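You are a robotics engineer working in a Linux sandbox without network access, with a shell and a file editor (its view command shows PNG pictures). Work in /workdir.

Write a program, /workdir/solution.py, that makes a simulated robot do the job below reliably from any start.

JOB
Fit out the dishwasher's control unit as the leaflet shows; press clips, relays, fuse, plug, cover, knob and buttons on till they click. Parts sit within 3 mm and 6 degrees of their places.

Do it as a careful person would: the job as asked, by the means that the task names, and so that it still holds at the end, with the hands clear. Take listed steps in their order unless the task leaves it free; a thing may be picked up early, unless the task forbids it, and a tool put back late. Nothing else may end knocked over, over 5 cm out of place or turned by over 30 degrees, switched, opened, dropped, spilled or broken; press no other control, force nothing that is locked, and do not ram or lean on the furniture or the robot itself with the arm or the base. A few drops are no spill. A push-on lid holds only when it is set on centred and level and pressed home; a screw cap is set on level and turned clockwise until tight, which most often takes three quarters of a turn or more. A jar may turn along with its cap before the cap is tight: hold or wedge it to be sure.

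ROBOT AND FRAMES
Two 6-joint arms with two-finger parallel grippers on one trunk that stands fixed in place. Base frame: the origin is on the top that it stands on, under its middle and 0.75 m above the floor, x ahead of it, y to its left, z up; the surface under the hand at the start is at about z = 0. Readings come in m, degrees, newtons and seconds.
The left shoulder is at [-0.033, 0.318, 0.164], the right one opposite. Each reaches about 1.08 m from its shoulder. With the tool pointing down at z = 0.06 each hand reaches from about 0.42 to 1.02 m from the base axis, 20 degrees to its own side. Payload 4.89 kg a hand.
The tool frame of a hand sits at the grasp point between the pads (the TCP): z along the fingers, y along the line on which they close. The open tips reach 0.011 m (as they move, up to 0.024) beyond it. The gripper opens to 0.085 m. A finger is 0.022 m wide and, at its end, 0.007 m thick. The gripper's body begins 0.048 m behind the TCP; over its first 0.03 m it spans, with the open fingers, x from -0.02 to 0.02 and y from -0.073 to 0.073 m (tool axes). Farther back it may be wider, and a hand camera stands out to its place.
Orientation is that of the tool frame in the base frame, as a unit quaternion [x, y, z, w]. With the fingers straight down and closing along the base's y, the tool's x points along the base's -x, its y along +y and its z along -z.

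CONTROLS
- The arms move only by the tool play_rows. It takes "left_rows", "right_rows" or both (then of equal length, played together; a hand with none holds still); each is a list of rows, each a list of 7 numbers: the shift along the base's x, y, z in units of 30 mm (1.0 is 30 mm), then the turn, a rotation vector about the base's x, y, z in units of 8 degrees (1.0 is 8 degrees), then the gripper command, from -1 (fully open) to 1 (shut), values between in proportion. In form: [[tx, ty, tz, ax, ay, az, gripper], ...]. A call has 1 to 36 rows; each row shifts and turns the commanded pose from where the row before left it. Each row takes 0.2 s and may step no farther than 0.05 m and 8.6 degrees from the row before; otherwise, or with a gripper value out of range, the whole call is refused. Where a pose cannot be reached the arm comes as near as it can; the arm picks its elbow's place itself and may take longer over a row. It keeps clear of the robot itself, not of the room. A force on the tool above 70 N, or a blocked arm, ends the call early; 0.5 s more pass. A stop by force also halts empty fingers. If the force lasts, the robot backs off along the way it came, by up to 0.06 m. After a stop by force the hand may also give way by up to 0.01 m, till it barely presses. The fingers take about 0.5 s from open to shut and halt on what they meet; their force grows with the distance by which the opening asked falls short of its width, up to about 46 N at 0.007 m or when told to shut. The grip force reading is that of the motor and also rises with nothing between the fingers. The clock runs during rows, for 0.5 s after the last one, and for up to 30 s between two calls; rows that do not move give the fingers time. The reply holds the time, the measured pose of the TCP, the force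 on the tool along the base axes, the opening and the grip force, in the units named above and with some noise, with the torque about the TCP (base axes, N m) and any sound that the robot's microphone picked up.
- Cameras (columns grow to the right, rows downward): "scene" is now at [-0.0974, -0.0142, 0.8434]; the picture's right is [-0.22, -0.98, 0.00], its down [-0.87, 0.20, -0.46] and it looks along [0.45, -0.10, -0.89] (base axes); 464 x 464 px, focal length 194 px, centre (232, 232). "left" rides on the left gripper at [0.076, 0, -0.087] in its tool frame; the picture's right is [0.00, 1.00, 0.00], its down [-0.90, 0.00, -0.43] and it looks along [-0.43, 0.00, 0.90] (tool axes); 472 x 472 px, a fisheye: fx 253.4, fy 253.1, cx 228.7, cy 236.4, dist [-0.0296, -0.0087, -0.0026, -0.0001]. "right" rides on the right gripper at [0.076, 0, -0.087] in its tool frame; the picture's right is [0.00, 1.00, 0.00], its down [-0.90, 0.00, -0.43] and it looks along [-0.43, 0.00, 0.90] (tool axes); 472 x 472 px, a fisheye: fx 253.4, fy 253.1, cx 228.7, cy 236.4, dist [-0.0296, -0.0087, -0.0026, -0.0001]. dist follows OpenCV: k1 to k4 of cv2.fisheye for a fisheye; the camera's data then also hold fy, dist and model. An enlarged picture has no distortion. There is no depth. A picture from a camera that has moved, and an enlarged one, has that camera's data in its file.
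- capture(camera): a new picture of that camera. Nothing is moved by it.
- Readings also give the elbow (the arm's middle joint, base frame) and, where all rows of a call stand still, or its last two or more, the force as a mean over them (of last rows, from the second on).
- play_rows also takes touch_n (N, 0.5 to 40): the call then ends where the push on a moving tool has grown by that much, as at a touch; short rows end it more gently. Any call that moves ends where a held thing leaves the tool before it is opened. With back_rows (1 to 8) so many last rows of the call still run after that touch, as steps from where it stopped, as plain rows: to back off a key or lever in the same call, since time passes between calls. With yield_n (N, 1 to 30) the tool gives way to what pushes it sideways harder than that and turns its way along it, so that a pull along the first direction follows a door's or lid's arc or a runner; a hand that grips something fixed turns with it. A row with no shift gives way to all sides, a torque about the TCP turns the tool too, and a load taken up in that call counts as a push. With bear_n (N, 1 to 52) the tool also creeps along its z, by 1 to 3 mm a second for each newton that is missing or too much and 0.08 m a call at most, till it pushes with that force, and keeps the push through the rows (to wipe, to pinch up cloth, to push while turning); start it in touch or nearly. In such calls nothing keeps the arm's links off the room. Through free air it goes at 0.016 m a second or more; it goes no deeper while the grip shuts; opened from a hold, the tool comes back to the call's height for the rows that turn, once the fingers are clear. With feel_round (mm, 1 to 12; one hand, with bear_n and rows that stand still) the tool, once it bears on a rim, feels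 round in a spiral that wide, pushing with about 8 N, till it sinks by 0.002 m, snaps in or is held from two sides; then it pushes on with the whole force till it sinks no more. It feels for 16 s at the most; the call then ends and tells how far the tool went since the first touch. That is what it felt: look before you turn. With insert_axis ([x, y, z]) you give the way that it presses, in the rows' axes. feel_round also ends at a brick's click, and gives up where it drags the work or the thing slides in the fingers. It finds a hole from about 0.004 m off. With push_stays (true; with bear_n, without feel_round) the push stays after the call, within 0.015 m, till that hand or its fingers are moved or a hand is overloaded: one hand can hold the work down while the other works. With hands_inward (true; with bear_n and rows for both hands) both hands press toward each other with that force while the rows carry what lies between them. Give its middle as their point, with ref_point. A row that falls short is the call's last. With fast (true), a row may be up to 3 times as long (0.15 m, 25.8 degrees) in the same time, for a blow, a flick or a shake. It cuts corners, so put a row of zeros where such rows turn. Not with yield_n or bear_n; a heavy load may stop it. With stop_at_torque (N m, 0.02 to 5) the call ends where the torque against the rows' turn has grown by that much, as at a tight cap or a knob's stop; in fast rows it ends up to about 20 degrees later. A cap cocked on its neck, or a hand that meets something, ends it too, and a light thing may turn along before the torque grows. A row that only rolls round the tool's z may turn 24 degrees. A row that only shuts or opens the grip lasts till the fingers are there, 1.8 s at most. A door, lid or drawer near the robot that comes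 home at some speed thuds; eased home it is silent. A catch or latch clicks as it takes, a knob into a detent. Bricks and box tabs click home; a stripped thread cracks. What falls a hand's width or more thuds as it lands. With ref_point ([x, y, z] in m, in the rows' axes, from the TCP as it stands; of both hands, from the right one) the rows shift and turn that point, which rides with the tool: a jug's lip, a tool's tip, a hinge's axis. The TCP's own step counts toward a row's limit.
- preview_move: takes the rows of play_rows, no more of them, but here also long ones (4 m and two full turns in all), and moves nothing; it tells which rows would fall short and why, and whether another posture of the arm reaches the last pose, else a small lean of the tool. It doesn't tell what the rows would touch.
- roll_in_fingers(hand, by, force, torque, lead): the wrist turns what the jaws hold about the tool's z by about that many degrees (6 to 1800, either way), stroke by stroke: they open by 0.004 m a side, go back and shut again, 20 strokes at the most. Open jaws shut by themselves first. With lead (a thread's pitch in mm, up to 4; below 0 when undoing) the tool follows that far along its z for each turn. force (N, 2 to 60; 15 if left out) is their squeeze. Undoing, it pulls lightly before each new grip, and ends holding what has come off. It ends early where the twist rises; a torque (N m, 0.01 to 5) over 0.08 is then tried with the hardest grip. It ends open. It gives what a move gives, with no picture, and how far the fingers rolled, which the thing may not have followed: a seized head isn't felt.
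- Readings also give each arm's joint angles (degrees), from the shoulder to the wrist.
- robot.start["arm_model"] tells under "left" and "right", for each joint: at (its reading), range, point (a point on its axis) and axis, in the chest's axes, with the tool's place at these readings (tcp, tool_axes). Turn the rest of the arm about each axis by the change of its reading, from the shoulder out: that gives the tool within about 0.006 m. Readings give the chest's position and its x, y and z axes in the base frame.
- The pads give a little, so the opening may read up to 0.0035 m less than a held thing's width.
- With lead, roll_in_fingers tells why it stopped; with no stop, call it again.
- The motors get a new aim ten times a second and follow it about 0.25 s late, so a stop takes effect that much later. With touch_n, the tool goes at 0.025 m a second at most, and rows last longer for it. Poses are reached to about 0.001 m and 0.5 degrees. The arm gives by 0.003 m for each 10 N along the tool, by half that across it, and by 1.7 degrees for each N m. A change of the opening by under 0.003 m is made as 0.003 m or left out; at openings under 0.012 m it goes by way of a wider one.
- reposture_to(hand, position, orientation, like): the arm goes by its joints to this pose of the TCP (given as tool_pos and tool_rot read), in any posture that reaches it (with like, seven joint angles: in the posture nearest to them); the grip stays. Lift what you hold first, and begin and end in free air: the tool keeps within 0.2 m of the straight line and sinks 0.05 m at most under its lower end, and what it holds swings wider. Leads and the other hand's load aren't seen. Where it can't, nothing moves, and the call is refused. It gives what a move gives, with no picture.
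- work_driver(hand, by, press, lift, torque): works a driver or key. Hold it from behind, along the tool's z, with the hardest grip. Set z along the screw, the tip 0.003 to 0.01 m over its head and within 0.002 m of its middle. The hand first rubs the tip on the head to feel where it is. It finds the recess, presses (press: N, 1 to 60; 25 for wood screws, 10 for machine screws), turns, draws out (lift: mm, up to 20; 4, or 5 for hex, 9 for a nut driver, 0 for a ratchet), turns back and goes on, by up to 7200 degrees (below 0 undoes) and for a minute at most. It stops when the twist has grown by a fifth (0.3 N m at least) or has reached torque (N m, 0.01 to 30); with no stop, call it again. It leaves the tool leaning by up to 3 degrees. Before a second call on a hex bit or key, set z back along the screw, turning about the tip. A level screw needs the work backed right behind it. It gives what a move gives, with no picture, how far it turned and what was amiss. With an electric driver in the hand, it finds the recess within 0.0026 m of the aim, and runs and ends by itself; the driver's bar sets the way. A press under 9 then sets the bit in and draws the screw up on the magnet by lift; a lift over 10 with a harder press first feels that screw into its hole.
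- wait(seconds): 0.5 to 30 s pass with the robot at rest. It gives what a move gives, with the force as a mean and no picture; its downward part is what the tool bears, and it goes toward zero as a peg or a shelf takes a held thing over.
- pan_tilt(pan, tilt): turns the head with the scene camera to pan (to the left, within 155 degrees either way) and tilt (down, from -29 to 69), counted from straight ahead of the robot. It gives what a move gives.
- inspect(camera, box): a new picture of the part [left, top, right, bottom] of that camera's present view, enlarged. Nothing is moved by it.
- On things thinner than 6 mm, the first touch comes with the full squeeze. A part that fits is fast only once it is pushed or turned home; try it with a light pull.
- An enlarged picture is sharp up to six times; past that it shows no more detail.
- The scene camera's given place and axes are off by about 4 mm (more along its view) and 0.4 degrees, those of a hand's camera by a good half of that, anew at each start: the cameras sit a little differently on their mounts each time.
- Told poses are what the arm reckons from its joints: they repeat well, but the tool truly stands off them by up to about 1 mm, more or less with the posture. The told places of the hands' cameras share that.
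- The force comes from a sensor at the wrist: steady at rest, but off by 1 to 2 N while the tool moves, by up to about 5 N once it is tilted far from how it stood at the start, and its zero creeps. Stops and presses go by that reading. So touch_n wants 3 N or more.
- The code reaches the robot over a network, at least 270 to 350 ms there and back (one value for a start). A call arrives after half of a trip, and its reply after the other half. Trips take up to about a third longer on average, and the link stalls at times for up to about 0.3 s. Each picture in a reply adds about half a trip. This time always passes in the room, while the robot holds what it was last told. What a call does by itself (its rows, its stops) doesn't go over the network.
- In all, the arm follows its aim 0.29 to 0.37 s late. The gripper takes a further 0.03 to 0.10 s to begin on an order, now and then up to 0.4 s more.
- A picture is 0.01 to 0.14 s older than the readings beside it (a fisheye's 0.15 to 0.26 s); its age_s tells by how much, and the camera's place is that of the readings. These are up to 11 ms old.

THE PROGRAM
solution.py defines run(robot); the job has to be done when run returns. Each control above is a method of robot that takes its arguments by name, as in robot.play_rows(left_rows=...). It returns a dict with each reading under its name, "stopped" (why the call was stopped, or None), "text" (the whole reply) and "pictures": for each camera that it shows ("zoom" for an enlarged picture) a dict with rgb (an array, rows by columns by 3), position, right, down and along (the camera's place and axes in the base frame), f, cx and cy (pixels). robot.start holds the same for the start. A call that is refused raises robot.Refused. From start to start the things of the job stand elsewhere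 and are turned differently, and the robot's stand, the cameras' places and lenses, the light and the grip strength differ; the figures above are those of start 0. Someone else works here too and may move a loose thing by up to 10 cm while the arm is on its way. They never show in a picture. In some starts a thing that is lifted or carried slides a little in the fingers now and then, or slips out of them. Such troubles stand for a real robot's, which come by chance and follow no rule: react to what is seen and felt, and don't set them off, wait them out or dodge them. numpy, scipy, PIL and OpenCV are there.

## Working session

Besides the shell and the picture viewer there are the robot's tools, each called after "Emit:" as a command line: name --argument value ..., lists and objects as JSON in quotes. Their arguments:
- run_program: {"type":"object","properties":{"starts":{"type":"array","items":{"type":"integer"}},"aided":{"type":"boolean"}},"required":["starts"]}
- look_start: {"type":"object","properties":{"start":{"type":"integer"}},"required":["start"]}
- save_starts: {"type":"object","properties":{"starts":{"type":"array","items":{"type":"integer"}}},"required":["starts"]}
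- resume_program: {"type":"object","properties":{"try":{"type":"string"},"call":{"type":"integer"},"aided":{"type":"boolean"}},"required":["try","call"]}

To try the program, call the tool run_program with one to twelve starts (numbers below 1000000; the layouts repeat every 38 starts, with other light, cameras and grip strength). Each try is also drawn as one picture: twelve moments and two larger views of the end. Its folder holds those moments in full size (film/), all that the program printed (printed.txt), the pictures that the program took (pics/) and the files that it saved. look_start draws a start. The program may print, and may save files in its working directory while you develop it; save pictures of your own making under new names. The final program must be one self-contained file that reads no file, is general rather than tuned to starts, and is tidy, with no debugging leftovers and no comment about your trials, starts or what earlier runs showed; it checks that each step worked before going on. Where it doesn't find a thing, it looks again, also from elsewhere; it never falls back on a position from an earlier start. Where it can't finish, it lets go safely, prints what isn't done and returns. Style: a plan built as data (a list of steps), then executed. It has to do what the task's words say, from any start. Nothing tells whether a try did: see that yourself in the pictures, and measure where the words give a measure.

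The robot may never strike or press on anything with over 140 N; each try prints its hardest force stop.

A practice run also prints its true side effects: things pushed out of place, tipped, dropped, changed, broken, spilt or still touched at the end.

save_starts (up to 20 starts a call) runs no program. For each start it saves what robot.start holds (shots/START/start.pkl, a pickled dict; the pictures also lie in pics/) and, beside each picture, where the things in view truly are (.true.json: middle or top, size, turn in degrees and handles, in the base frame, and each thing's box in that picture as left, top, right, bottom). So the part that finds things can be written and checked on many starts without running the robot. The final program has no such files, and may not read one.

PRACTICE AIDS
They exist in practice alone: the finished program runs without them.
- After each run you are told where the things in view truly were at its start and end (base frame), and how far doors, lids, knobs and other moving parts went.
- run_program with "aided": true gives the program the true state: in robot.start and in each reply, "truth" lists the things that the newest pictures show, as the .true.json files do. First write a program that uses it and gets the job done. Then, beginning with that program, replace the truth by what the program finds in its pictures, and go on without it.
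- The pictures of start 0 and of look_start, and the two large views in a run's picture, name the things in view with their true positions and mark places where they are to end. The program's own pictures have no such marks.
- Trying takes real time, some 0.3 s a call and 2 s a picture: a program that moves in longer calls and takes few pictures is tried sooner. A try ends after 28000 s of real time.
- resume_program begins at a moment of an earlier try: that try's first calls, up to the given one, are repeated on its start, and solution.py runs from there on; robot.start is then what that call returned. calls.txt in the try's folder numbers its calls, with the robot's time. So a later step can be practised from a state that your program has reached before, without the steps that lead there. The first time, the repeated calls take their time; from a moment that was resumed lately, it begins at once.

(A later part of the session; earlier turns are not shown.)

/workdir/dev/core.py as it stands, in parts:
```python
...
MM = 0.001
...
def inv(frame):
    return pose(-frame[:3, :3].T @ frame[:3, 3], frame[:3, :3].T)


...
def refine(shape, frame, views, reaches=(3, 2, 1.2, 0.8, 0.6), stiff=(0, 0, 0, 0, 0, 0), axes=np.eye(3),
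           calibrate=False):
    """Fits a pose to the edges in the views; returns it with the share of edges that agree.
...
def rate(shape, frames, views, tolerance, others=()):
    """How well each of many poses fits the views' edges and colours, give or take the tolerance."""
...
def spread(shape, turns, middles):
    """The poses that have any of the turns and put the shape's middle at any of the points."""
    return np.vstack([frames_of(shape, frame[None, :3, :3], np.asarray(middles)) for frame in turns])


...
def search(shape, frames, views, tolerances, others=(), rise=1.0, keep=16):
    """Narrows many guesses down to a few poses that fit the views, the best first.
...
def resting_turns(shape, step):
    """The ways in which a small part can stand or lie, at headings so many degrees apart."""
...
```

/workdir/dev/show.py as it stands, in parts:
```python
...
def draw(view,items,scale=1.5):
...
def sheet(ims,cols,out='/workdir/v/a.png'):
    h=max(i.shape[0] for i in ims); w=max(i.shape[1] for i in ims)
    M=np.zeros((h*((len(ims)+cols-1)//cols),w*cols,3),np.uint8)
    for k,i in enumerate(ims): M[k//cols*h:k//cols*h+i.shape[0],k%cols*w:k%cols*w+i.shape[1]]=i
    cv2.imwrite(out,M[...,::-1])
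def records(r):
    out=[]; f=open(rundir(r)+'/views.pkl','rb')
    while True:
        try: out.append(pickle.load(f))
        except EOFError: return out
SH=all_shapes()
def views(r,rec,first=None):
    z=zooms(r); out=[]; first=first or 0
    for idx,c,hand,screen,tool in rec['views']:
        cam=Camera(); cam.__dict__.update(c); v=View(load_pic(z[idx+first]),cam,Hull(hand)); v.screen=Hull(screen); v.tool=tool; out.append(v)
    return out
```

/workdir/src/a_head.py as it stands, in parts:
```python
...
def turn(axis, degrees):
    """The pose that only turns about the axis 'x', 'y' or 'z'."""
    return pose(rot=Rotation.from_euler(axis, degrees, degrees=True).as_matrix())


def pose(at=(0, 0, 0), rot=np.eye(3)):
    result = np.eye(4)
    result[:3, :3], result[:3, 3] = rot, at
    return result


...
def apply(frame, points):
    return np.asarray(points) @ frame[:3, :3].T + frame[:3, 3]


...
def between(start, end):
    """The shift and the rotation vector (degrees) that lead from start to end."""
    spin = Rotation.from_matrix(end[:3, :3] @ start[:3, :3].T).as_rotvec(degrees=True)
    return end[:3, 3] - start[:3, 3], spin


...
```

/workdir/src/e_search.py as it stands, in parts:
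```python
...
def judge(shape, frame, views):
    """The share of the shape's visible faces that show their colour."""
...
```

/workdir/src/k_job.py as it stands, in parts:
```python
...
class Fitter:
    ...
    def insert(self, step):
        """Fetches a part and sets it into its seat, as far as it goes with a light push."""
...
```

```bash
cd /workdir && cat src/k_job.py; cat dev/harness.py dev/show.py dev/tr.sh dev/fake.py
```

```text
# --------------------------------------------------------------------- job

def all_shapes():
    blue, clip = Block((28, 17, 28), (22, 10), 'blue'), Cap(15, 14, 'white')
    return {'board': board_shape(), 'leaflet': leaflet_shape(), 'housing': housing_shape(), 'card': card_shape(),
            'cover': cover_shape(), 'first clip': clip, 'second clip': clip,
            'first blue relay': blue, 'second blue relay': blue,
            'orange relay': Block((28, 21, 31), (18, 14), 'orange'), 'fuse': Block((24, 13, 25), (19, 7), 'yellow'),
            'plug': Block((16, 20, 24), (10, 14), 'purple'), 'knob': Cap(32, 20, 'grey'),
            'green button': Cap(18, 15, 'green'), 'red button': Cap(18, 15, 'red')}


class Step(NamedTuple):
    """An action of the Fitter brings a part to its seat on a base. It may be let go so far above the seat."""
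    action: str
    part: str
    base: str
    seat: np.ndarray
    loose: float = 0.0


def seat_at(x, y, z):
    return shift(x * MM, y * MM, z * MM)


PLAN = [
    Step('place', 'housing', 'board', HOUSING_ON_BOARD),
    Step('lay_in', 'card', 'housing', CARD_IN_HOUSING, 11.5 * MM),
    Step('click_on', 'first clip', 'card', seat_at(*PINS[0], 3.2), 6 * MM),
    Step('click_on', 'second clip', 'card', seat_at(*PINS[2], 3.2), 6 * MM),
    *[Step('click_on', name, 'card', seat_at(*socket[0], 3.6), 7.5 * MM) for name, socket in SOCKETS.items()],
    Step('click_on', 'cover', 'housing', COVER_ON_HOUSING, 7.5 * MM),
    *[Step('click_on', name, 'cover', seat_at(x + 17, y, 39), 7.5 * MM) for name, (x, y) in SHAFTS.items()],
]
ATTEMPTS = 8


class Fitter:
    """Carries out the steps; each action returns whether its step is done."""

    def __init__(self, robot):
        self.scene = Scene(all_shapes())
        self.hands = right, left = [Hand(robot, side, self.scene) for side in ('right', 'left')]
        right.partner, left.partner = left, right
        self.finder, self.planner = Finder(self.scene, self.hands), Planner(self.scene, self.hands)
        self.presses = Counter()

    def carry_out(self, step):
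        for _ in range(ATTEMPTS):
            try:
                if getattr(self, step.action)(step):
                    return True
            except Trouble as trouble:
                print(f'{step.part}: {trouble}')
                self.recover()
        return False

    def place(self, step):
        """Sets the housing level on the board, near its place, with room about it."""
        housing = self.scene[step.part]
        self.finder.locate(housing)
        place = self.seat(step)
        distance, angle = apart(housing.frame, place)
        if distance < 0.035 and angle < 4 and lean(housing.frame[:3, 2]) < 1.2:
            return True
        others = self.scene.standing(but=[housing, self.scene.board])
        for part in others:
            if part.shape.tumbles and room_for(housing.shape, place, [part]) < 0.022:
                self.stage(part)
        targets = [place @ shift(x, y) for x in (0, 0.01, 0.02, -0.015) for y in (0, -0.012)]
        rooms = [room_for(housing.shape, target, others) for target in targets]
        move = self.planner.direct(housing, [(target, 100 * max(0, 0.03 - room) + 20 * apart(target, place)[0])
                                             for target, room in zip(targets, rooms) if room > 5 * MM])
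        if move is None:
            raise Trouble('no hand can move the housing')
        self.pick(move)
        self.put_down(move)
        return False

    def lay_in(self, step):
        """Lays a part in its seat."""
        self.look_at(step)
        if not self.sits(step):
            self.insert(step)
        return self.check(step)

    def click_on(self, step):
        """Sets a part on its seat and presses it home. If that was in vain before, it is set on anew."""
        part = self.scene[step.part]
        self.look_at(step)
        if not self.sits(step, step.loose) or self.presses[part] % 2 and not self.sits(step):
            self.insert(step)
        if not (part.clicked and self.sits(step)):
            self.press_on(step)
        return (part.clicked or self.presses[part] > 2) and self.check(step)

    def top_of_unit(self):
        """The large part of the unit that lies open to view."""
        housing = self.scene['housing']
        return next(self.scene[name] for name in ('cover', 'card', 'housing') if self.scene[name].root is housing)

    def look_at(self, step):
        part = self.scene[step.part]
        while not (self.top_of_unit().examined and part.examined):
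            self.finder.locate(self.top_of_unit())
            self.finder.locate(part)

    def seat(self, step):
        return self.scene[step.base].frame @ step.seat

    def sits(self, step, proud=0.0):
        """Whether a part was last seen or felt at its seat, or at most so much above it."""
        part = self.scene[step.part]
        offset = inv(self.seat(step)) @ part.frame
        print('   offset', np.round(offset[:3, 3] * 1000, 1), round(lean(offset[:3, 2]), 1))
        above = shift(z=np.clip(offset[2, 3], 0, proud))
        if part.shape.tumbles:
            return part.shape.alike(offset, above, 2.6 * MM, 5 + proud / (2 * MM))
        return (abs(offset[2, 3] - above[2, 3]) < 1.8 * MM and lean(offset[:3, 2]) < 1 + proud / (3 * MM)
                and part.shape.alike(offset, above, 0.008, 4))

    def check(self, step):
        """Looks whether a part sits; from then on it belongs to the unit."""
        part, top = self.scene[step.part], self.top_of_unit()
        self.finder.locate(part)
        if not self.sits(step):
            top.examined = part.examined = False
            return False
        seen = part.frame
        part.carrier, part.local = self.scene[step.base], step.seat
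        if not part.shape.tumbles:
            part.seen_at(seen)
        return True

    def stage(self, part):
        """Sets a small part down on a free spot, upright if it can."""
        self.finder.locate(part)
        self.look_around(part)
        move = self.planner.staging(part)
        if move is None:
            raise Trouble(f'no hand can take the {part.name}')
        self.pick(move)
        self.put_down(move)

    def look_around(self, part):
        """Looks closely at the loose small parts next to a part."""
        for other in self.scene.standing(but=[part]):
            near = other.shape.tumbles and np.linalg.norm(other.middle - part.middle) < 0.055
            if near and other.carrier is None and not other.examined and not self.finder.examine(other):
                other.local = None

    def targets(self, step):
        """The poses in which a part may come to its seat, with costs: rather as it was laid out than turned."""
        part, seat = self.scene[step.part], self.seat(step)
        laid_out = heading((inv(self.scene.board.frame) @ part.frame)[:3, 0])
        if not part.shape.tumbles:
            return [(seat, 0)]
        if not part.shape.is_round:
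            return [(seat @ turn('z', 180 * round(laid_out / 180) + angle), angle / 60) for angle in (0, 180)]
        return [(seat @ turn('z', laid_out + angle) @ shift(z=short * MM), short / 4 + (angle != 0) + abs(angle) / 400)
                for angle in range(-150, 181, 30) for short in (0, 2)]

    def fetch(self, step):
        """Takes a part, after setting it upright if need be, so that it can go to its seat."""
        part = self.scene[step.part]
        for _ in range(6):
            self.look_at(step)
            self.look_around(part)
            move = self.planner.direct(part, self.targets(step))
            if move is not None:
                self.pick(move)
                return move
            if not part.shape.tumbles:
                break
            self.stage(part)
        raise Trouble(f'no hand can bring the {part.name} to its seat')

    def pick(self, move):
        hand, thing = move.hand, move.thing
        hand.opening = move.opening
        hand.travel(shift(z=HOVER) @ thing.frame @ move.grip.pose)
        self.finder.confirm(thing, hand.view(*self.in_sight(hand, thing)))
        thing.examined = False
        if hand.lower(thing.frame @ move.grip.pose) > 2.5 * MM:
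            raise Trouble(f'the fingers met something on their way to the {thing.name}')
        hand.take(thing, move.grip)

    @staticmethod
    def in_sight(hand, thing):
        """The ball about as much of a thing as the camera sees from close by."""
        if thing.shape.tumbles:
            return thing.middle, thing.shape.radius + 0.015
        return thing.middle + hand.tool[:3, 0] * 0.05, 0.085

    def bring_over(self, hand, target):
        """Carries the load over a target, sees whether it has slid in the fingers and allows for that."""
        load = hand.load
        hand.travel(shift(z=HOVER) @ target @ inv(load.local))
        view = hand.view(*self.in_sight(hand, load), of_load=True)
        frame, agree = refine(load.shape, load.frame, [view], (4, 3, 2, 1.2, 0.8, 0.6),
                              stiff=(0.02, 0.03, 0.01, 0.03, 0, 0.03), axes=hand.tool[:3, :3])
        print('   grip', np.round(between(load.frame, frame)[0] @ hand.tool[:3, :3] * 1000, 1),
              np.round(between(load.frame, frame)[1] @ hand.tool[:3, :3], 1), round(agree, 2))
        if agree > 0.45 and not load.shape.alike(frame, load.frame, 1.2 * MM, 2 if load.shape.tumbles else 0.7):
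            load.seen_at(frame)

    def put_down(self, move):
        hand = move.hand
        self.bring_over(hand, move.target)
        if hand.lower(move.target @ inv(move.thing.local), beyond=4 * MM, force=4 + hand.weight) > 8 * MM:
            self.finder.survey(OUTLOOKS[0])
            raise Trouble('something is in the way')
        hand.let_go(move.grip.width + 14 * MM)

    def insert(self, step):
        """Fetches a part and sets it into its seat, as far as it goes with a light push."""
        move = self.fetch(step)
        hand, part, top = move.hand, move.thing, self.top_of_unit()
        turned = pose(rot=(inv(self.seat(step)) @ move.target)[:3, :3])
        self.bring_over(hand, move.target)
        if part.shape.tumbles:
            self.finder.confirm(top, hand.view(move.target[:3, 3], 0.06))
        elif step.action == 'lay_in':
            self.finder.confirm(top, hand.view(top.middle + hand.tool[:3, 0] * 0.07, 0.08))
        goal, hand.clicked = self.seat(step) @ turned @ inv(part.local), False
        if 2.5 * MM < hand.lower(goal, beyond=2 * MM, force=5 + hand.weight) < step.loose + 6 * MM:
            hand.bear(9)
        print('   depth', round((hand.tool[2, 3] - goal[2, 3]) * 1000, 1))
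        if hand.tool[2, 3] - goal[2, 3] > step.loose:
            top.examined = False
            raise Trouble(f'the {part.name} does not find its way into its seat')
        hand.let_go(move.grip.width + RELEASE)
        part.clicked = hand.clicked

    def press_on(self, step):
        """Presses a part with the tips of the shut fingers, if it stands right; feels and sees where it ends."""
        part, top = self.scene[step.part], self.top_of_unit()
        if not part.shape.tumbles:
            self.finder.locate(part)
        hand, poke = self.planner.poke(part)
        hand.opening = 0.0
        hand.travel(shift(z=HOVER) @ part.frame @ poke)
        if part.shape.tumbles:
            self.finder.confirm(part, hand.view(*self.in_sight(hand, part)))
        part.examined = top.examined = False
        if not self.sits(step, step.loose):
            raise Trouble(f'the {part.name} does not stand right on its seat')
        tool, hand.clicked = pose((part.frame @ poke)[:3, 3], hand.tool[:3, :3]), False
        if abs(hand.lower(tool, beyond=5 * MM)) > 4 * MM:
            raise Trouble(f'the fingers did not meet the {part.name} where it was seen')
        self.presses[part] += 1
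        hand.press()
        part.clicked = part.clicked or hand.clicked
        part.seen_at(shift(z=hand.tool[2, 3] - tool[2, 3]) @ part.frame)
        hand.rise()
        if part.shape.tumbles:
            view = hand.view(part.middle, 0.06)
            for thing in (top, part):
                self.finder.confirm(thing, view)
                thing.examined = True

    def recover(self):
        """Lifts the hands clear, and puts what they hold back where it was taken."""
        for hand in self.hands:
            if hand.room_on_way(hand.tool) < 0.01:
                hand.play(straight(hand.tool, shift(z=HOVER) @ hand.tool, 0.01))
            if hand.load is not None:
                try:
                    hand.travel(shift(z=HOVER) @ hand.taken_at)
                    hand.lower(hand.taken_at, beyond=3 * MM, force=4 + hand.weight)
                    hand.let_go(hand.width + 8 * MM)
                except Trouble as trouble:
                    print(trouble)


def run(robot):
    fitter = Fitter(robot)
    fitter.finder.begin()
    for number, step in enumerate(PLAN):
        if not fitter.carry_out(step):
            print('not done:', ', '.join(step.part for step in PLAN[number:]))
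            break
    else:
        print('the control unit is fitted out')
    for hand in fitter.hands:
        hand.make_way()
"""dev only: logging proxy, truth comparison, checkpoints"""
import sys,pickle,time,os
sys.path.insert(0,'/workdir/dev')
import core
from core import *
np.set_printoptions(suppress=True,linewidth=200,precision=2)
class Proxy:
    def __init__(s,robot):
        s._r=robot; s.start=robot.start; s.Refused=robot.Refused; s.n=0; s.f=open('trace.txt','w',buffering=1); s.truth={}; s.last=robot.start; s._tr(robot.start)
    def _tr(s,r):
        if isinstance(r,dict) and r.get('truth'): s.truth=r['truth']
    def __getattr__(s,name):
        fn=getattr(s._r,name)
        def call(**k):
            s.n+=1
            try: r=fn(**k)
            except s.Refused as e:
                s.f.write(f'{s.n} {name} REFUSED {e}\n'); raise
            s._tr(r)
            if name=='preview_move':
                if 'every row is in reach' not in r: s.f.write(f"{s.n} preview {list(k)[0][0]} {r['text'][:230]!r}\n")
            elif name=='inspect': s.f.write(f"{s.n} inspect {k}\n")
            else:
                d='left' if 'left_rows' in k or k.get('hand')=='left' else 'right'
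                o={a:b for a,b in k.items() if 'rows' not in a}
                new={a:b for a,b in r.items() if a not in s.start and 'joints allow' not in a and 'mean force' not in a and a not in('pictures','truth')}
                s.f.write(f"{s.n} t{r['clock']} {d[0]} n{len(k.get(d+'_rows',[]))} {o or ''} p{np.round(np.array(r[d+'_tool_pos'])*1000,1).tolist()} f{r[d+'_force']} g{r[d+'_finger_gap']*1000:.1f} {r['stopped'] or ''} {new or ''}\n")
                s.last=r
            return r
        return call
def say(px,*a):
    m=' '.join(str(x) for x in a); print(f'[{px.n}]',m); px.f.write('# '+m+'\n')
KEY={'housing':'housing','card':'card','cover':'cover','board':'board','leaflet':'leaflet','first clip':'clip','second clip':'clip','first blue relay':'blue relay','second blue relay':'blue relay'}
def err(px,t,frame=None):
    f=t.frame if frame is None else frame; m=apply(f,t.shape.middle)
    c=[x for x in px.truth or [] if KEY.get(t.name,t.name) in x['name'] and 'centre' in x]
    if not c: return ''
    x=min(c,key=lambda x:np.linalg.norm(m-x['centre']))
    return 'err%s lean%.0f/%s yaw%.0f/%s'%(np.round((m-x['centre'])*1000,1).tolist(),lean(f[:3,2]),x.get('tilt'),heading(f[:3,0]),x.get('yaw'))
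def save(F,name):
    st={'things':{n:(getattr(t.carrier,'name',getattr(t.carrier,'side',None)),t.local,t.examined) for n,t in F.scene.things.items()},
        'hands':[(h.camera.__dict__,h.chain,{k:v for k,v in h.lens.items()},h.opening) for h in F.hands]}
    pickle.dump(st,open(name,'wb'))
def restore(px,name,k=0):
    st=pickle.load(open(name,'rb')); s0=pickle.load(open(f'/workdir/shots/{k}/start.pkl','rb'))
    px.start=dict(px.start,arm_model=s0['arm_model'],pictures=s0['pictures'])
    F=Fitter(px)
    for h,(c,ch,lens,op) in zip(F.hands,st['hands']): h.camera.__dict__.update(c); h.chain=ch; h.lens=lens; h.opening=op
    for n,(c,l,e) in st['things'].items():
        t=F.scene[n]; t.carrier=F.scene[c] if c else None; t.local=l; t.examined=e
    return F
def instrument(px):
    def wrap(cls,name,after):
        fn=getattr(cls,name)
        def w(*a,**k):
            t=time.process_time(); r=fn(*a,**k); after(r,time.process_time()-t,*a,**k); return r
        setattr(cls,name,w)
    last={}
    def r_after(r,dt,shape,*a,**k): last['ag']=r[1]; last['nv']=len(a[1])
    def i_after(r,dt,*a,**k): last['id']=r[1:]
    wrap(core,'refine',r_after); wrap(core,'identify',i_after)
    cnt=[0]; vl=open('views.pkl','wb',buffering=0)
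    def v_after(r,dt,h,*a,**k):
        r.idx=cnt[0]; cnt[0]+=1; r.truth=px.truth; r.tool=h.tool
    wrap(Hand,'view',v_after)
    def note(kind,name,prior,views,res):
        pickle.dump(dict(kind=kind,name=name,prior=prior,n=px.n,res=res,truth=px.truth,views=[(v.idx,dict(v.camera.__dict__),v.hand.planes,v.screen.planes,v.tool) for v in views]),vl)
    rf,idf=core.refine,core.identify; depth=[0]
    def nm(shape): return [k for k,s in px.shapes.items() if s is shape][0]
    def refine2(shape,frame,views,*a,**k):
        r=rf(shape,frame,views,*a,**k)
        if not depth[0] and len(views)<7: note('refine',nm(shape),frame,views,r)
        return r
    def identify2(shape,m,views):
        depth[0]+=1; r=idf(shape,m,views); depth[0]-=1; note('identify',nm(shape),m,views,r); return r
    core.refine,core.identify=refine2,identify2
    def keep(r,dt): px.shapes=r
    wrap(core,'all_shapes',keep)
    wrap(Finder,'examine',lambda r,dt,s,t:say(px,'examine',t.name,last['nv'] if r else 'FAILED',np.round(last['id'] if t.shape.tumbles else last['ag'],2),err(px,t)))
    wrap(Finder,'confirm',lambda r,dt,s,t,v,*a,**k:say(px,'  confirm',t.name,round(last['ag'],2),err(px,t)))
    wrap(Hand,'lower',lambda r,dt,s,*a,**k:say(px,'  short %.1f'%(r*1e3)))
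    wrap(Hand,'press',lambda r,dt,s,*a,**k:say(px,'  pressed',s.clicked))
    wrap(Finder,'calibrate',lambda r,dt,s,h:say(px,'calib',h.side,round(last['ag'],2),h.camera.mount_error[:3,3]*1000,between(np.eye(4),h.camera.mount_error)[1]))
    def mv(r,dt,s,t,*a):
        if r is None: say(px,'  no move',t.name,'%.1fs'%dt) if dt>.05 else None; return
        say(px,'  move',r.hand.side[0],t.name,'w%.0f o%.0f lean %.0f>%.0f up%.0f to'%(r.grip.width*1e3,r.opening*1e3,lean(-(t.frame@r.grip.pose)[:3,2]),lean(-(r.target@r.grip.pose)[:3,2]),lean(r.target[:3,2])),(r.target[:3,3]*1000).round(),'%.1fs'%dt)
    wrap(Planner,'direct',mv); wrap(Planner,'staging',mv)

def main(robot,state=None,first=0,last=99):
    px=Proxy(robot); instrument(px)
    if state: F=restore(px,state)
    else:
        F=Fitter(px); F.finder.begin(); save(F,'s0.pkl'); say(px,'SAVED s0')
    for i,st in list(enumerate(PLAN))[first:last]:
        ok=F.carry_out(st); save(F,f's{i+1}.pkl'); say(px,'STEP',st.part,ok,f'saved s{i+1}',time.strftime('%H:%M:%S'),'cpu%.0f'%time.process_time())
        if not ok: break
    for h in F.hands: h.make_way()
    return F
import sys,pickle,json,glob,time; sys.path.insert(0,'/workdir/dev')
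from core import *
from PIL import Image
np.set_printoptions(suppress=True,linewidth=200,precision=2)
def rundir(r):
    return glob.glob(f'/workdir/runs/{r}*')[0] if not r.startswith('/') else r
def zooms(r): return sorted(glob.glob(rundir(r)+'/pics/*_zoom.png'),key=lambda f:int(f.split('/')[-1].split('_')[0]))
def load_pic(f):
    d=json.load(open(f[:-4]+'.json')); d['rgb']=np.array(Image.open(f).convert('RGB')); return d
def draw(view,items,scale=1.5):
    im=cv2.resize(np.uint8(view.rgb),None,fx=scale,fy=scale,interpolation=cv2.INTER_CUBIC)
    for shape,frame in items:
        m=match_edges(shape,frame,view,.6*MM)
        if m is None: continue
        px=view.project(apply(frame,m[0])); e=np.abs(((px-m[1])*m[2]).sum(1))/MM
        for p,s,d in zip(px,m[3],e):
            c=(0,255,0) if s>.5 and d<.45 else (255,255,0) if d<.45 and s>0 else (255,0,0)
            cv2.circle(im,tuple(np.int32(((p+.5)*scale-.5)*16)),14,c,-1,cv2.LINE_AA,4)
    return im
def sheet(ims,cols,out='/workdir/v/a.png'):
    h=max(i.shape[0] for i in ims); w=max(i.shape[1] for i in ims)
    M=np.zeros((h*((len(ims)+cols-1)//cols),w*cols,3),np.uint8)
    for k,i in enumerate(ims): M[k//cols*h:k//cols*h+i.shape[0],k%cols*w:k%cols*w+i.shape[1]]=i
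    cv2.imwrite(out,M[...,::-1])
def records(r):
    out=[]; f=open(rundir(r)+'/views.pkl','rb')
    while True:
        try: out.append(pickle.load(f))
        except EOFError: return out
SH=all_shapes()
def views(r,rec,first=None):
    z=zooms(r); out=[]; first=first or 0
    for idx,c,hand,screen,tool in rec['views']:
        cam=Camera(); cam.__dict__.update(c); v=View(load_pic(z[idx+first]),cam,Hull(hand)); v.screen=Hull(screen); v.tool=tool; out.append(v)
    return out
#!/bin/bash
# tr.sh run from to : compact trace
grep -v ' inspect ' /workdir/runs/$1*/trace.txt | sed -e 's/stopped in row \([0-9]*\) ([a-z]* hand): the force on the tool changed by as much as was asked.*got/TOUCH r\1/' -e "s/{'stopp.*//" | awk -v a=${2:-0} -v b=${3:-99999} '{if($1+0>0)n=$1+0; if(n>=a&&n<=b)print}' | cut -c1-${4:-230}
from harness import *
class Fake:
    class Refused(Exception): pass
    def __init__(s,k=0): s.start=pickle.load(open(f'/workdir/shots/{k}/start.pkl','rb')); s.n=0
    def preview_move(s,**k): return {'every row is in reach':1}
Hand.make_way=lambda s:None
```

```bash
cd /workdir && cat /tmp/s2.py; cat dev/ed.py; ls runs | tail; cat > /tmp/a1.py <<'E'
import sys; sys.path.insert(0,'/workdir/dev')
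from show import *
R=records('022')
for i,r in enumerate(R):
    if 'red' in r['name'] or 'green' in r['name']: print(i,r['kind'],r['name'],r['n'],len(r['views']),np.round(r['res'][1:],2), np.round(r['res'][0][:3,2],2))
E
python /tmp/a1.py
```

```text
import sys; sys.path.insert(0,'/workdir/dev')
from show import *
import harness
class P: pass
R=records('016')
for i,r in enumerate(R):
    if i in (0,4,7,10,16,19,20,21,22,29,30,31,34,35,36,39,40,43):
        vs=views('016',r,1); sh=SH[r['name']]; t=time.process_time()
        o=identify(sh,pose(r['prior']-sh.middle)@turn('z',40),vs) if r['kind']=='identify' else refine(sh,r['prior'],vs,(6,4,3,2,1.2,.8,.6))
        p=P(); p.truth=r['truth']; th=Thing(r['name'],sh,o[0])
        print(i,r['name'],np.round(r['res'][1:],2),'->',np.round(o[1:],2),harness.err(p,th),'%.1fs'%(time.process_time()-t))
def sub(f,a,b,n=1):
    f='/workdir/'+f; s=open(f).read(); assert a in s,(f,a); open(f,'w').write(s.replace(a,b,n))
013_start0
014_start0
015_start0
016_start0
017_start0
018_start0
019_start0
020_start0
021_start0
022_start0
82 identify green button 355 2 [0.98 0.98] [0.01 0.01 1.  ]
83 refine green button 355 2 [0.97] [-0.  0.  1.]
84 refine green button 355 2 [0.97] [0. 0. 1.]
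85 refine green button 359 1 [0.87] [0. 0. 1.]
86 refine green button 365 1 [0.71] [-0.09 -0.16  0.98]
88 refine green button 373 1 [0.89] [-0. -0.  1.]
90 refine green button 379 1 [0.87] [-0. -0.  1.]
91 identify red button 385 2 [0.95 0.24] [ 0.  0. -1.]
92 refine red button 385 2 [0.94] [ 0.  0. -1.]
93 refine red button 385 2 [0.95] [ 0.  0. -1.]
94 refine red button 389 1 [0.94] [-0. -0. -1.]
95 refine red button 395 1 [0.87] [-0.86  0.5  -0.  ]
96 identify red button 404 2 [0.53 0.07] [0.21 0.08 0.97]
97 identify red button 407 3 [0.77 0.29] [ 0.87 -0.5  -0.01]
98 refine red button 407 3 [0.76] [ 0.87 -0.5  -0.  ]
99 refine red button 407 3 [0.78] [ 0.86 -0.5  -0.01]
100 refine red button 412 1 [0.82] [ 0.87 -0.5   0.  ]
101 refine red button 418 1 [0.73] [ 0.01 -0.    1.  ]
102 identify red button 427 2 [0.95 0.24] [-0. -0. -1.]
103 refine red button 427 2 [0.95] [-0. -0. -1.]
104 refine red button 427 2 [0.95] [-0. -0. -1.]
105 refine red button 434 1 [0.92] [-0.  0. -1.]
106 refine red button 440 1 [0.88] [-0.5  -0.87  0.  ]
107 identify red button 449 2 [0.96 0.4 ] [-0.5  -0.87 -0.  ]
108 refine red button 449 2 [0.95] [-0.5  -0.87 -0.  ]
109 refine red button 449 2 [0.96] [-0.5  -0.87 -0.  ]
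110 refine red button 453 1 [0.96] [-0.5  -0.87  0.  ]
111 refine red button 459 1 [0.69] [-0.08 -0.17  0.98]
113 identify red button 497 2 [0.96 0.46] [-0.49 -0.87 -0.  ]
114 refine red button 497 2 [0.96] [-0.49 -0.87 -0.  ]
115 refine red button 497 2 [0.96] [-0.49 -0.87 -0.  ]
116 refine red button 501 1 [0.96] [-0.49 -0.87 -0.  ]
117 refine red button 507 1 [0.91] [0.03 0.01 1.  ]
118 identify red button 516 2 [0.96 0.96] [-0.01 -0.    1.  ]
119 refine red button 516 2 [0.96] [-0.  0.  1.]
120 refine red button 516 2 [0.96] [-0.01 -0.    1.  ]
121 refine red button 520 1 [0.91] [-0.  0.  1.]
122 refine red button 526 1 [0.81] [-0.  0.  1.]
124 identify red button 537 2 [0.94 0.94] [-0.01 -0.    1.  ]
125 refine red button 537 2 [0.93] [-0.  0.  1.]
126 refine red button 537 2 [0.92] [-0. -0.  1.]
```

```bash
cd /workdir && cat > /tmp/a2.py <<'E'
import sys; sys.path.insert(0,'/workdir/dev')
from show import *
R=records('022')
r=R[97]; vs=views('022',r,1); sh=SH['red button']
best=r['res'][0]
flip=best@pose(sh.middle)@turn('x',180)@pose(-sh.middle)
ims=[]
for nm,f in (('best',best),('flip',flip),('prior',r['prior'])):
    g,a=refine(sh,f,vs,(2,1.6,1.2,.8,.6,.5))
    print(nm,np.round(apply(f,sh.middle)*1000,1),np.round(apply(g,sh.middle)*1000,1),np.round(g[:3,2],2),round(a,2),round(judge(sh,g,vs),2))
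    ims+=[draw(v,[(sh,g)],1.0) for v in vs]
sheet(ims,3)
print([x for x in r['truth'] if 'red' in x['name']])
E
python /tmp/a2.py
```

```text
best [ 368.8 -339.3   17.6] [ 368.8 -339.3   17.7] [ 0.86 -0.5  -0.01] 0.77 0.82
flip [ 368.8 -339.3   17.6] [ 367.5 -338.6   17.6] [-0.87  0.5  -0.  ] 0.91 0.86
prior [ 369.7 -335.2   18. ] [ 368.5 -336.3   17.3] [-0.83  0.55  0.03] 0.48 0.74
[{'name': 'red button', 'centre': [0.368, -0.338, 0.018], 'size': [0.018, 0.018, 0.015], 'yaw': 60.0, 'tilt': 90, 'foot_top_z': [0.008, 0.028]}]
```

View /workdir/v/a.png

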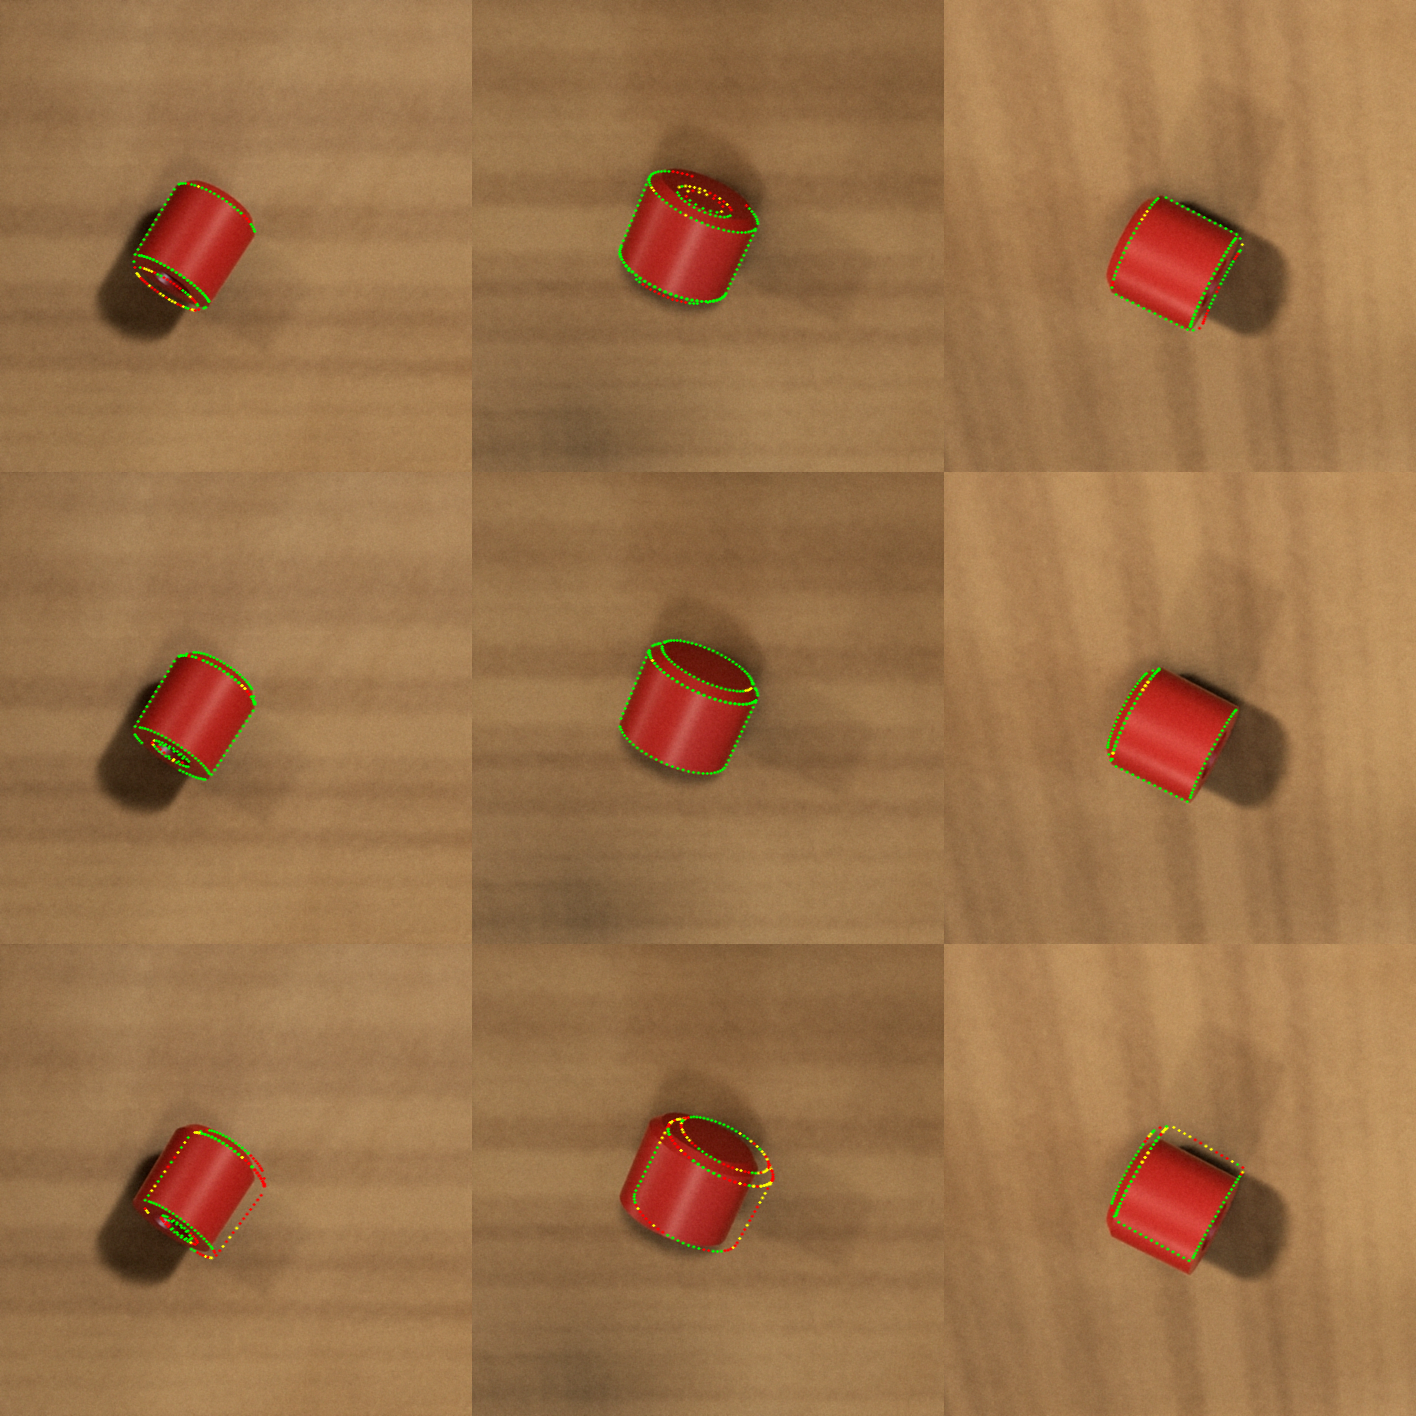

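```bash
cd /workdir && cat > /tmp/a3.py <<'E'
import sys; sys.path.insert(0,'/workdir/dev')
from show import *
import core
R=records('022')
sh=SH['red button']
for k in (96,97):
    r=R[k]; views_=views('022',r,1); guess=r['prior']; shape=sh; views__=views_
    steps = np.arange(-16, 17, 4) * MM
    around = np.array(list(itertools.product(steps, steps, steps[2:-2])))
    rough = spread(shape, resting_turns(shape, 20), apply(guess, shape.middle) + around)
    sc=rate(shape, rough, views_, 2.5 * MM); o=np.argsort(-sc)[:200]; rough=rough[o]
    for f,s in list(zip(rough,sc[o]))[:8]: print('  rough',np.round(apply(f,sh.middle)*1000,1),np.round(f[:3,2],2),round(s,2))
    middle = np.median([apply(frame, shape.middle) for frame in rough[:6]], axis=0)
    turns = resting_turns(shape, 15) + [pose(rot=rot) for rot in Rotation.random(300, random_state=0).as_matrix()]
    nudges = np.array(list(itertools.product((-2 * MM, 0, 2 * MM), repeat=3)))
    frames = search(shape, np.vstack([rough, spread(shape, turns, middle + nudges)]), views_, (1.6, 1.0), keep=16)
    sc=rate(shape,frames,views_,1*MM)
    for f,s in zip(frames,sc):
        g,a=refine(shape,f,views_,(2,1.6,1.2,.8,.6,.5))
        print(k,np.round(apply(f,sh.middle)*1000,1),np.round(f[:3,2],2),round(s,2),'->',np.round(apply(g,sh.middle)*1000,1),np.round(g[:3,2],2),round(a,2))
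    T=pose((0.3675,-0.3386,0.0176),Rotation.align_vectors([[-0.87,.5,0]],[Z])[0].as_matrix())@pose(-sh.middle)
    print('true rate',[rate(shape,T[None],views_,t*MM) for t in (2.5,1.6,1.0)])
E
python /tmp/a3.py
```

```text
  rough [ 369.7 -339.2   18. ] [0. 0. 1.] 0.73
  rough [ 369.7 -339.2   14. ] [0. 0. 1.] 0.71
  rough [ 365.7 -339.2   14. ] [0. 0. 1.] 0.7
  rough [ 365.7 -339.2   18. ] [0. 0. 1.] 0.7
  rough [ 365.7 -339.2   10. ] [0. 0. 1.] 0.69
  rough [ 369.7 -339.2   22. ] [0. 0. 1.] 0.68
  rough [ 365.7 -335.2   10. ] [0. 0. 1.] 0.67
  rough [ 365.7 -339.2   18. ] [-0.64 -0.77  0.  ] 0.66
96 [ 367.6 -339.4   18.5] [0.22 0.2  0.96] 0.81 -> [ 367.9 -338.7   18. ] [0.21 0.08 0.97] 0.53
96 [ 367.7 -339.1   19.2] [0.08 0.01 1.  ] 0.81 -> [ 368.  -338.9   17.8] [0.16 0.04 0.99] 0.52
96 [ 367.6 -338.6   16.1] [ 0.1  -0.01  0.99] 0.77 -> [ 368.  -338.9   17.7] [0.16 0.04 0.99] 0.52
96 [ 368.  -339.5   16.3] [-0.    0.27  0.96] 0.77 -> [ 368.  -339.6   16.7] [0.04 0.24 0.97] 0.45
96 [ 368.5 -340.5   18.9] [0.18 0.43 0.89] 0.76 -> [ 368.3 -339.4   19.3] [0.19 0.27 0.94] 0.48
96 [ 367.1 -337.6   12.8] [-0.17  0.11  0.98] 0.76 -> [ 367.5 -339.1   14.2] [-0.2   0.28  0.94] 0.39
96 [ 369.2 -338.7   18.8] [-0.17 -0.07  0.98] 0.76 -> [ 368.6 -338.8   18.1] [-0.08 -0.03  1.  ] 0.41
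96 [ 367.7 -337.8   18.5] [-0.2  -0.56  0.8 ] 0.74 -> [ 367.9 -338.    19.5] [-0.21 -0.61  0.77] 0.46
96 [ 367.1 -339.6   18.8] [-0.51 -0.83  0.22] 0.74 -> [ 367.5 -339.6   18.8] [-0.49 -0.87 -0.01] 0.49
96 [ 369.  -341.    19.1] [-0.11  0.48  0.87] 0.74 -> [ 369.  -340.2   19.4] [-0.11  0.38  0.92] 0.43
96 [ 367.8 -339.6   19.9] [0.34 0.63 0.7 ] 0.73 -> [ 367.8 -340.    21. ] [0.38 0.61 0.69] 0.48
96 [ 366.6 -337.5   12.2] [0.09 0.08 0.99] 0.72 -> [ 366.2 -338.7   13.4] [0.02 0.2  0.98] 0.38
96 [ 368.4 -337.3   14.5] [ 0.46  0.88 -0.13] 0.72 -> [ 367.6 -337.9   14.9] [ 0.5   0.85 -0.18] 0.51
96 [ 370.2 -340.6   14.2] [-0.07  0.21  0.97] 0.72 -> [ 370.  -340.4   15.9] [-0.13  0.24  0.96] 0.42
96 [ 368.9 -339.5   18.6] [ 0.87 -0.49 -0.01] 0.72 -> [ 368.9 -339.4   17.6] [ 0.86 -0.5  -0.  ] 0.74
96 [ 367.5 -339.3   16.9] [-0.57 -0.82 -0.01] 0.71 -> [ 367.5 -339.6   19.1] [-0.49 -0.87 -0.  ] 0.49
true rate [array([0.55]), array([0.67]), array([0.72])]
  rough [ 365.7 -339.2   10. ] [0. 0. 1.] 0.79
  rough [ 365.7 -339.2   14. ] [0. 0. 1.] 0.79
  rough [ 369.7 -339.2   18. ] [0. 0. 1.] 0.74
  rough [ 369.7 -335.2   18. ] [0. 0. 1.] 0.74
  rough [ 365.7 -339.2   18. ] [0. 0. 1.] 0.74
  rough [ 365.7 -335.2   10. ] [0. 0. 1.] 0.72
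  rough [ 369.7 -339.2   14. ] [0. 0. 1.] 0.72
  rough [ 369.7 -335.2   22. ] [0. 0. 1.] 0.71
97 [ 367.5 -338.9   17.7] [0.14 0.25 0.96] 0.87 -> [ 367.7 -338.9   17.7] [0.09 0.24 0.97] 0.43
97 [ 368.1 -338.2   19. ] [0.06 0.01 1.  ] 0.85 -> [ 368.2 -339.1   18.5] [0.02 0.16 0.99] 0.43
97 [ 367.3 -339.    19. ] [0.45 0.47 0.76] 0.82 -> [ 367.3 -339.2   18.6] [0.4  0.41 0.82] 0.48
97 [ 366.2 -337.8   12. ] [0.19 0.19 0.96] 0.82 -> [ 366.1 -338.4   12.8] [0.15 0.29 0.95] 0.43
97 [ 367.8 -338.7   18.4] [0.47 0.66 0.58] 0.8 -> [ 367.6 -339.1   18.8] [0.51 0.67 0.55] 0.47
97 [ 366.7 -337.7   11.9] [-0.01  0.01  1.  ] 0.79 -> [ 366.7 -339.    13.1] [-0.02  0.23  0.97] 0.41
97 [ 367.7 -337.6   18.3] [-0.21 -0.54  0.82] 0.79 -> [ 367.7 -337.8   18.8] [-0.17 -0.57  0.81] 0.4
97 [ 368.7 -339.6   18.7] [ 0.88 -0.47 -0.05] 0.79 -> [ 368.8 -339.3   17.6] [ 0.87 -0.5  -0.01] 0.77
97 [ 368.7 -340.1   19. ] [0.05 0.45 0.89] 0.79 -> [ 367.8 -339.1   18.3] [0.09 0.3  0.95] 0.43
97 [ 367.  -339.2   18.3] [-0.39 -0.87  0.3 ] 0.78 -> [ 367.6 -338.6   18.4] [-0.41 -0.9   0.13] 0.47
97 [ 366.4 -338.3    8.8] [0.06 0.31 0.95] 0.78 -> [ 366.9 -337.5   10.8] [0.07 0.15 0.99] 0.43
97 [ 366.  -337.8    8.9] [0.09 0.03 1.  ] 0.78 -> [ 365.1 -338.4    9.3] [0.22 0.02 0.98] 0.46
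97 [ 367.5 -337.1   14.6] [ 0.44  0.89 -0.13] 0.77 -> [ 366.9 -337.7   14. ] [ 0.45  0.87 -0.19] 0.47
97 [ 368.2 -338.4   18.6] [0.34 0.83 0.45] 0.77 -> [ 367.5 -338.7   18.7] [0.45 0.78 0.44] 0.43
97 [ 368.9 -339.8   18.7] [0.2  0.63 0.75] 0.75 -> [ 368.  -339.4   19.7] [0.3  0.58 0.76] 0.44
97 [ 366.8 -338.4   13.7] [-0.23 -0.56  0.8 ] 0.75 -> [ 367.8 -338.2   14.2] [-0.34 -0.57  0.75] 0.44
true rate [array([0.54]), array([0.67]), array([0.74])]
```

```bash
cd /workdir && cat > /tmp/a4.py <<'E'
import sys; sys.path.insert(0,'/workdir/dev')
from show import *
ims=[]
for run in ('016','022'):
  R=records(run)
  for k,r in enumerate(R):
    if r['kind']!='refine' or len(r['views'])!=1: continue
    sh=SH[r['name']]; tool=r['views'][0][4]
    if np.linalg.norm(apply(inv(tool)@r['prior'],sh.middle))>0.04 or not sh.tumbles: continue
    vs=views(run,r,1); f=r['prior']; out=[]
    for st in ((0.02,0.03,0.01,0.03,0,0.03),(0.02,0.03,0.01,1,1,1)):
        g,a=refine(sh,f,vs,(4,3,2,1.2,.8,.6),stiff=st,axes=tool[:3,:3])
        g2,a2=refine(sh,f,vs,(2,1.2,.8,.6),stiff=st,axes=tool[:3,:3])
        for gg,aa in ((g,a),(g2,a2)):
            out.append('%s %5.1f %.2f'%(np.round((apply(gg,sh.middle)-apply(f,sh.middle))@tool[:3,:3]*1000,1),(between(f,gg)[1]@tool[:3,:3])[1],aa))
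        if run=='022' and k in (86,111,117): ims.append(draw(vs[0],[(sh,g)],1.0))
    print(run,k,r['name'][:12].ljust(12),' | '.join(out))
sheet(ims,2)
E
python /tmp/a4.py
```

```text
016 2 first clip   [ 0.1 -0.2 -0.1]   0.2 0.95 | [ 0.1 -0.2 -0.1]   0.2 0.95 | [ 0.1 -0.2 -0.2]   0.0 0.96 | [ 0.1 -0.2 -0.2]   0.0 0.95
016 9 first blue r [ 0.2 -0.  -0.1]   0.4 0.95 | [ 0.2 -0.  -0.1]   0.4 0.95 | [ 0.  -0.   0.1]  -0.0 0.97 | [ 0.  -0.   0.1]  -0.0 0.97
016 12 first blue r [ 0.   0.1 -0.2]  -1.2 0.94 | [ 0.   0.1 -0.2]  -1.2 0.94 | [ 0.1  0.  -0.2]  -0.0 0.91 | [ 0.1  0.  -0.2]  -0.0 0.90
016 18 first blue r [0.7 0.  0.5]   7.1 0.74 | [0.7 0.  0.5]   7.1 0.74 | [ 0.  -0.  -0.3]  -0.0 0.69 | [ 0.  -0.  -0.3]  -0.0 0.69
016 25 first blue r [ 0.1  0.3 -0.2]   3.0 0.90 | [-0.3  0.3 -0. ]  -1.5 0.98 | [-0.3  0.3  0.1]   0.0 0.94 | [-0.3  0.3  0.1]   0.0 0.93
022 4 first blue r [-0.2 -0.  -0.2]  -2.8 0.74 | [-0.2  0.  -0.2]  -2.8 0.74 | [-0.1  0.  -0.2]  -0.0 0.67 | [-0.1  0.  -0.2]  -0.0 0.67
022 9 first blue r [-0.4 -0.3 -0.6]   1.4 0.94 | [-0.4 -0.3 -0.6]   1.4 0.94 | [-0.1 -0.2 -0.9]   0.0 0.94 | [-0.1 -0.2 -0.9]   0.0 0.94
022 25 orange relay [-0.3  0.   0.5]  -2.1 0.78 | [-0.3  0.   0.4]  -0.3 0.79 | [-0.3  0.1  0.4]  -0.0 0.82 | [-0.3  0.1  0.4]  -0.0 0.82
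022 30 orange relay [ 0.2  0.2 -0.5]   0.1 0.94 | [ 0.2  0.2 -0.5]   0.1 0.94 | [ 0.1  0.2 -0.4]  -0.0 0.94 | [ 0.1  0.2 -0.4]   0.0 0.94
022 35 orange relay [ 0.2  0.3 -0.5]   1.6 0.98 | [ 0.2  0.3 -0.5]   1.6 0.98 | [ 0.3  0.3 -0.6]  -0.0 0.91 | [ 0.3  0.3 -0.6]  -0.0 0.91
022 44 fuse         [-0.1 -0.3 -0.2]   0.3 0.88 | [-0.1 -0.3 -0.2]   0.3 0.88 | [-0.2 -0.3 -0.2]   0.0 0.88 | [-0.2 -0.3 -0.2]   0.0 0.88
022 49 fuse         [-0.1 -0.2 -0.5]  -0.0 0.93 | [-0.1 -0.2 -0.5]  -0.0 0.93 | [-0.  -0.3 -0.5]   0.0 0.93 | [-0.  -0.3 -0.5]   0.0 0.93
022 54 fuse         [0.4 0.2 0.7]   1.2 0.79 | [ 0.2  0.3 -0.2]  -1.1 0.94 | [0.2 0.3 0.4]   0.0 0.78 | [ 0.1  0.3 -0.1]  -0.0 0.91
022 63 plug         [ 0.1 -0.2  0. ]   0.3 0.94 | [ 0.1 -0.2  0. ]   0.3 0.94 | [ 0.1 -0.2 -0.1]   0.0 0.93 | [ 0.1 -0.2 -0.1]   0.0 0.93
022 77 knob         [-0.3 -0.2  0.7]   0.3 0.76 | [-0.3 -0.2  0.6]   0.3 0.76 | [-0.3 -0.2  0.6]   0.0 0.75 | [-0.3 -0.2  0.6]   0.0 0.75
022 86 green button [-0.2 -0.4  0.2]  10.9 0.71 | [ 0.1 -0.4  0.2]  -0.2 0.85 | [ 0.1 -0.4  0.2]  -0.0 0.84 | [ 0.1 -0.4  0.2]  -0.0 0.84
022 95 red button   [ 0.2 -0.2  0.3]  -0.0 0.87 | [ 0.2 -0.2  0.3]  -0.1 0.87 | [ 0.2 -0.2  0.3]  -0.0 0.88 | [ 0.2 -0.2  0.3]  -0.0 0.87
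022 101 red button   [0.4 0.1 0.5]  -0.1 0.73 | [0.4 0.1 0.5]  -0.1 0.73 | [0.4 0.1 0.6]  -0.0 0.73 | [0.4 0.1 0.6]  -0.0 0.73
022 106 red button   [ 0.   0.2 -0.1]   0.2 0.88 | [ 0.   0.2 -0.1]   0.2 0.88 | [ 0.   0.2 -0.1]   0.0 0.88 | [ 0.   0.2 -0.1]   0.0 0.88
022 111 red button   [-0.2 -0.1  0.9] -10.7 0.69 | [-0.1  0.1  0.3]   0.1 0.92 | [-0.1  0.   0.2]   0.0 0.91 | [-0.1  0.   0.2]   0.0 0.91
022 117 red button   [-0.4  0.4 -0.2]   0.4 0.91 | [-0.5  0.4 -0.2]   0.4 0.91 | [-0.3  0.3 -0.4]   0.0 0.89 | [-0.3  0.3 -0.4]   0.0 0.89
022 122 red button   [-0.2 -0.1  0.2]   0.2 0.81 | [-0.2 -0.1  0.1]   0.2 0.81 | [-0.2 -0.1  0.1]   0.0 0.81 | [-0.2 -0.1  0.1]   0.0 0.81
```

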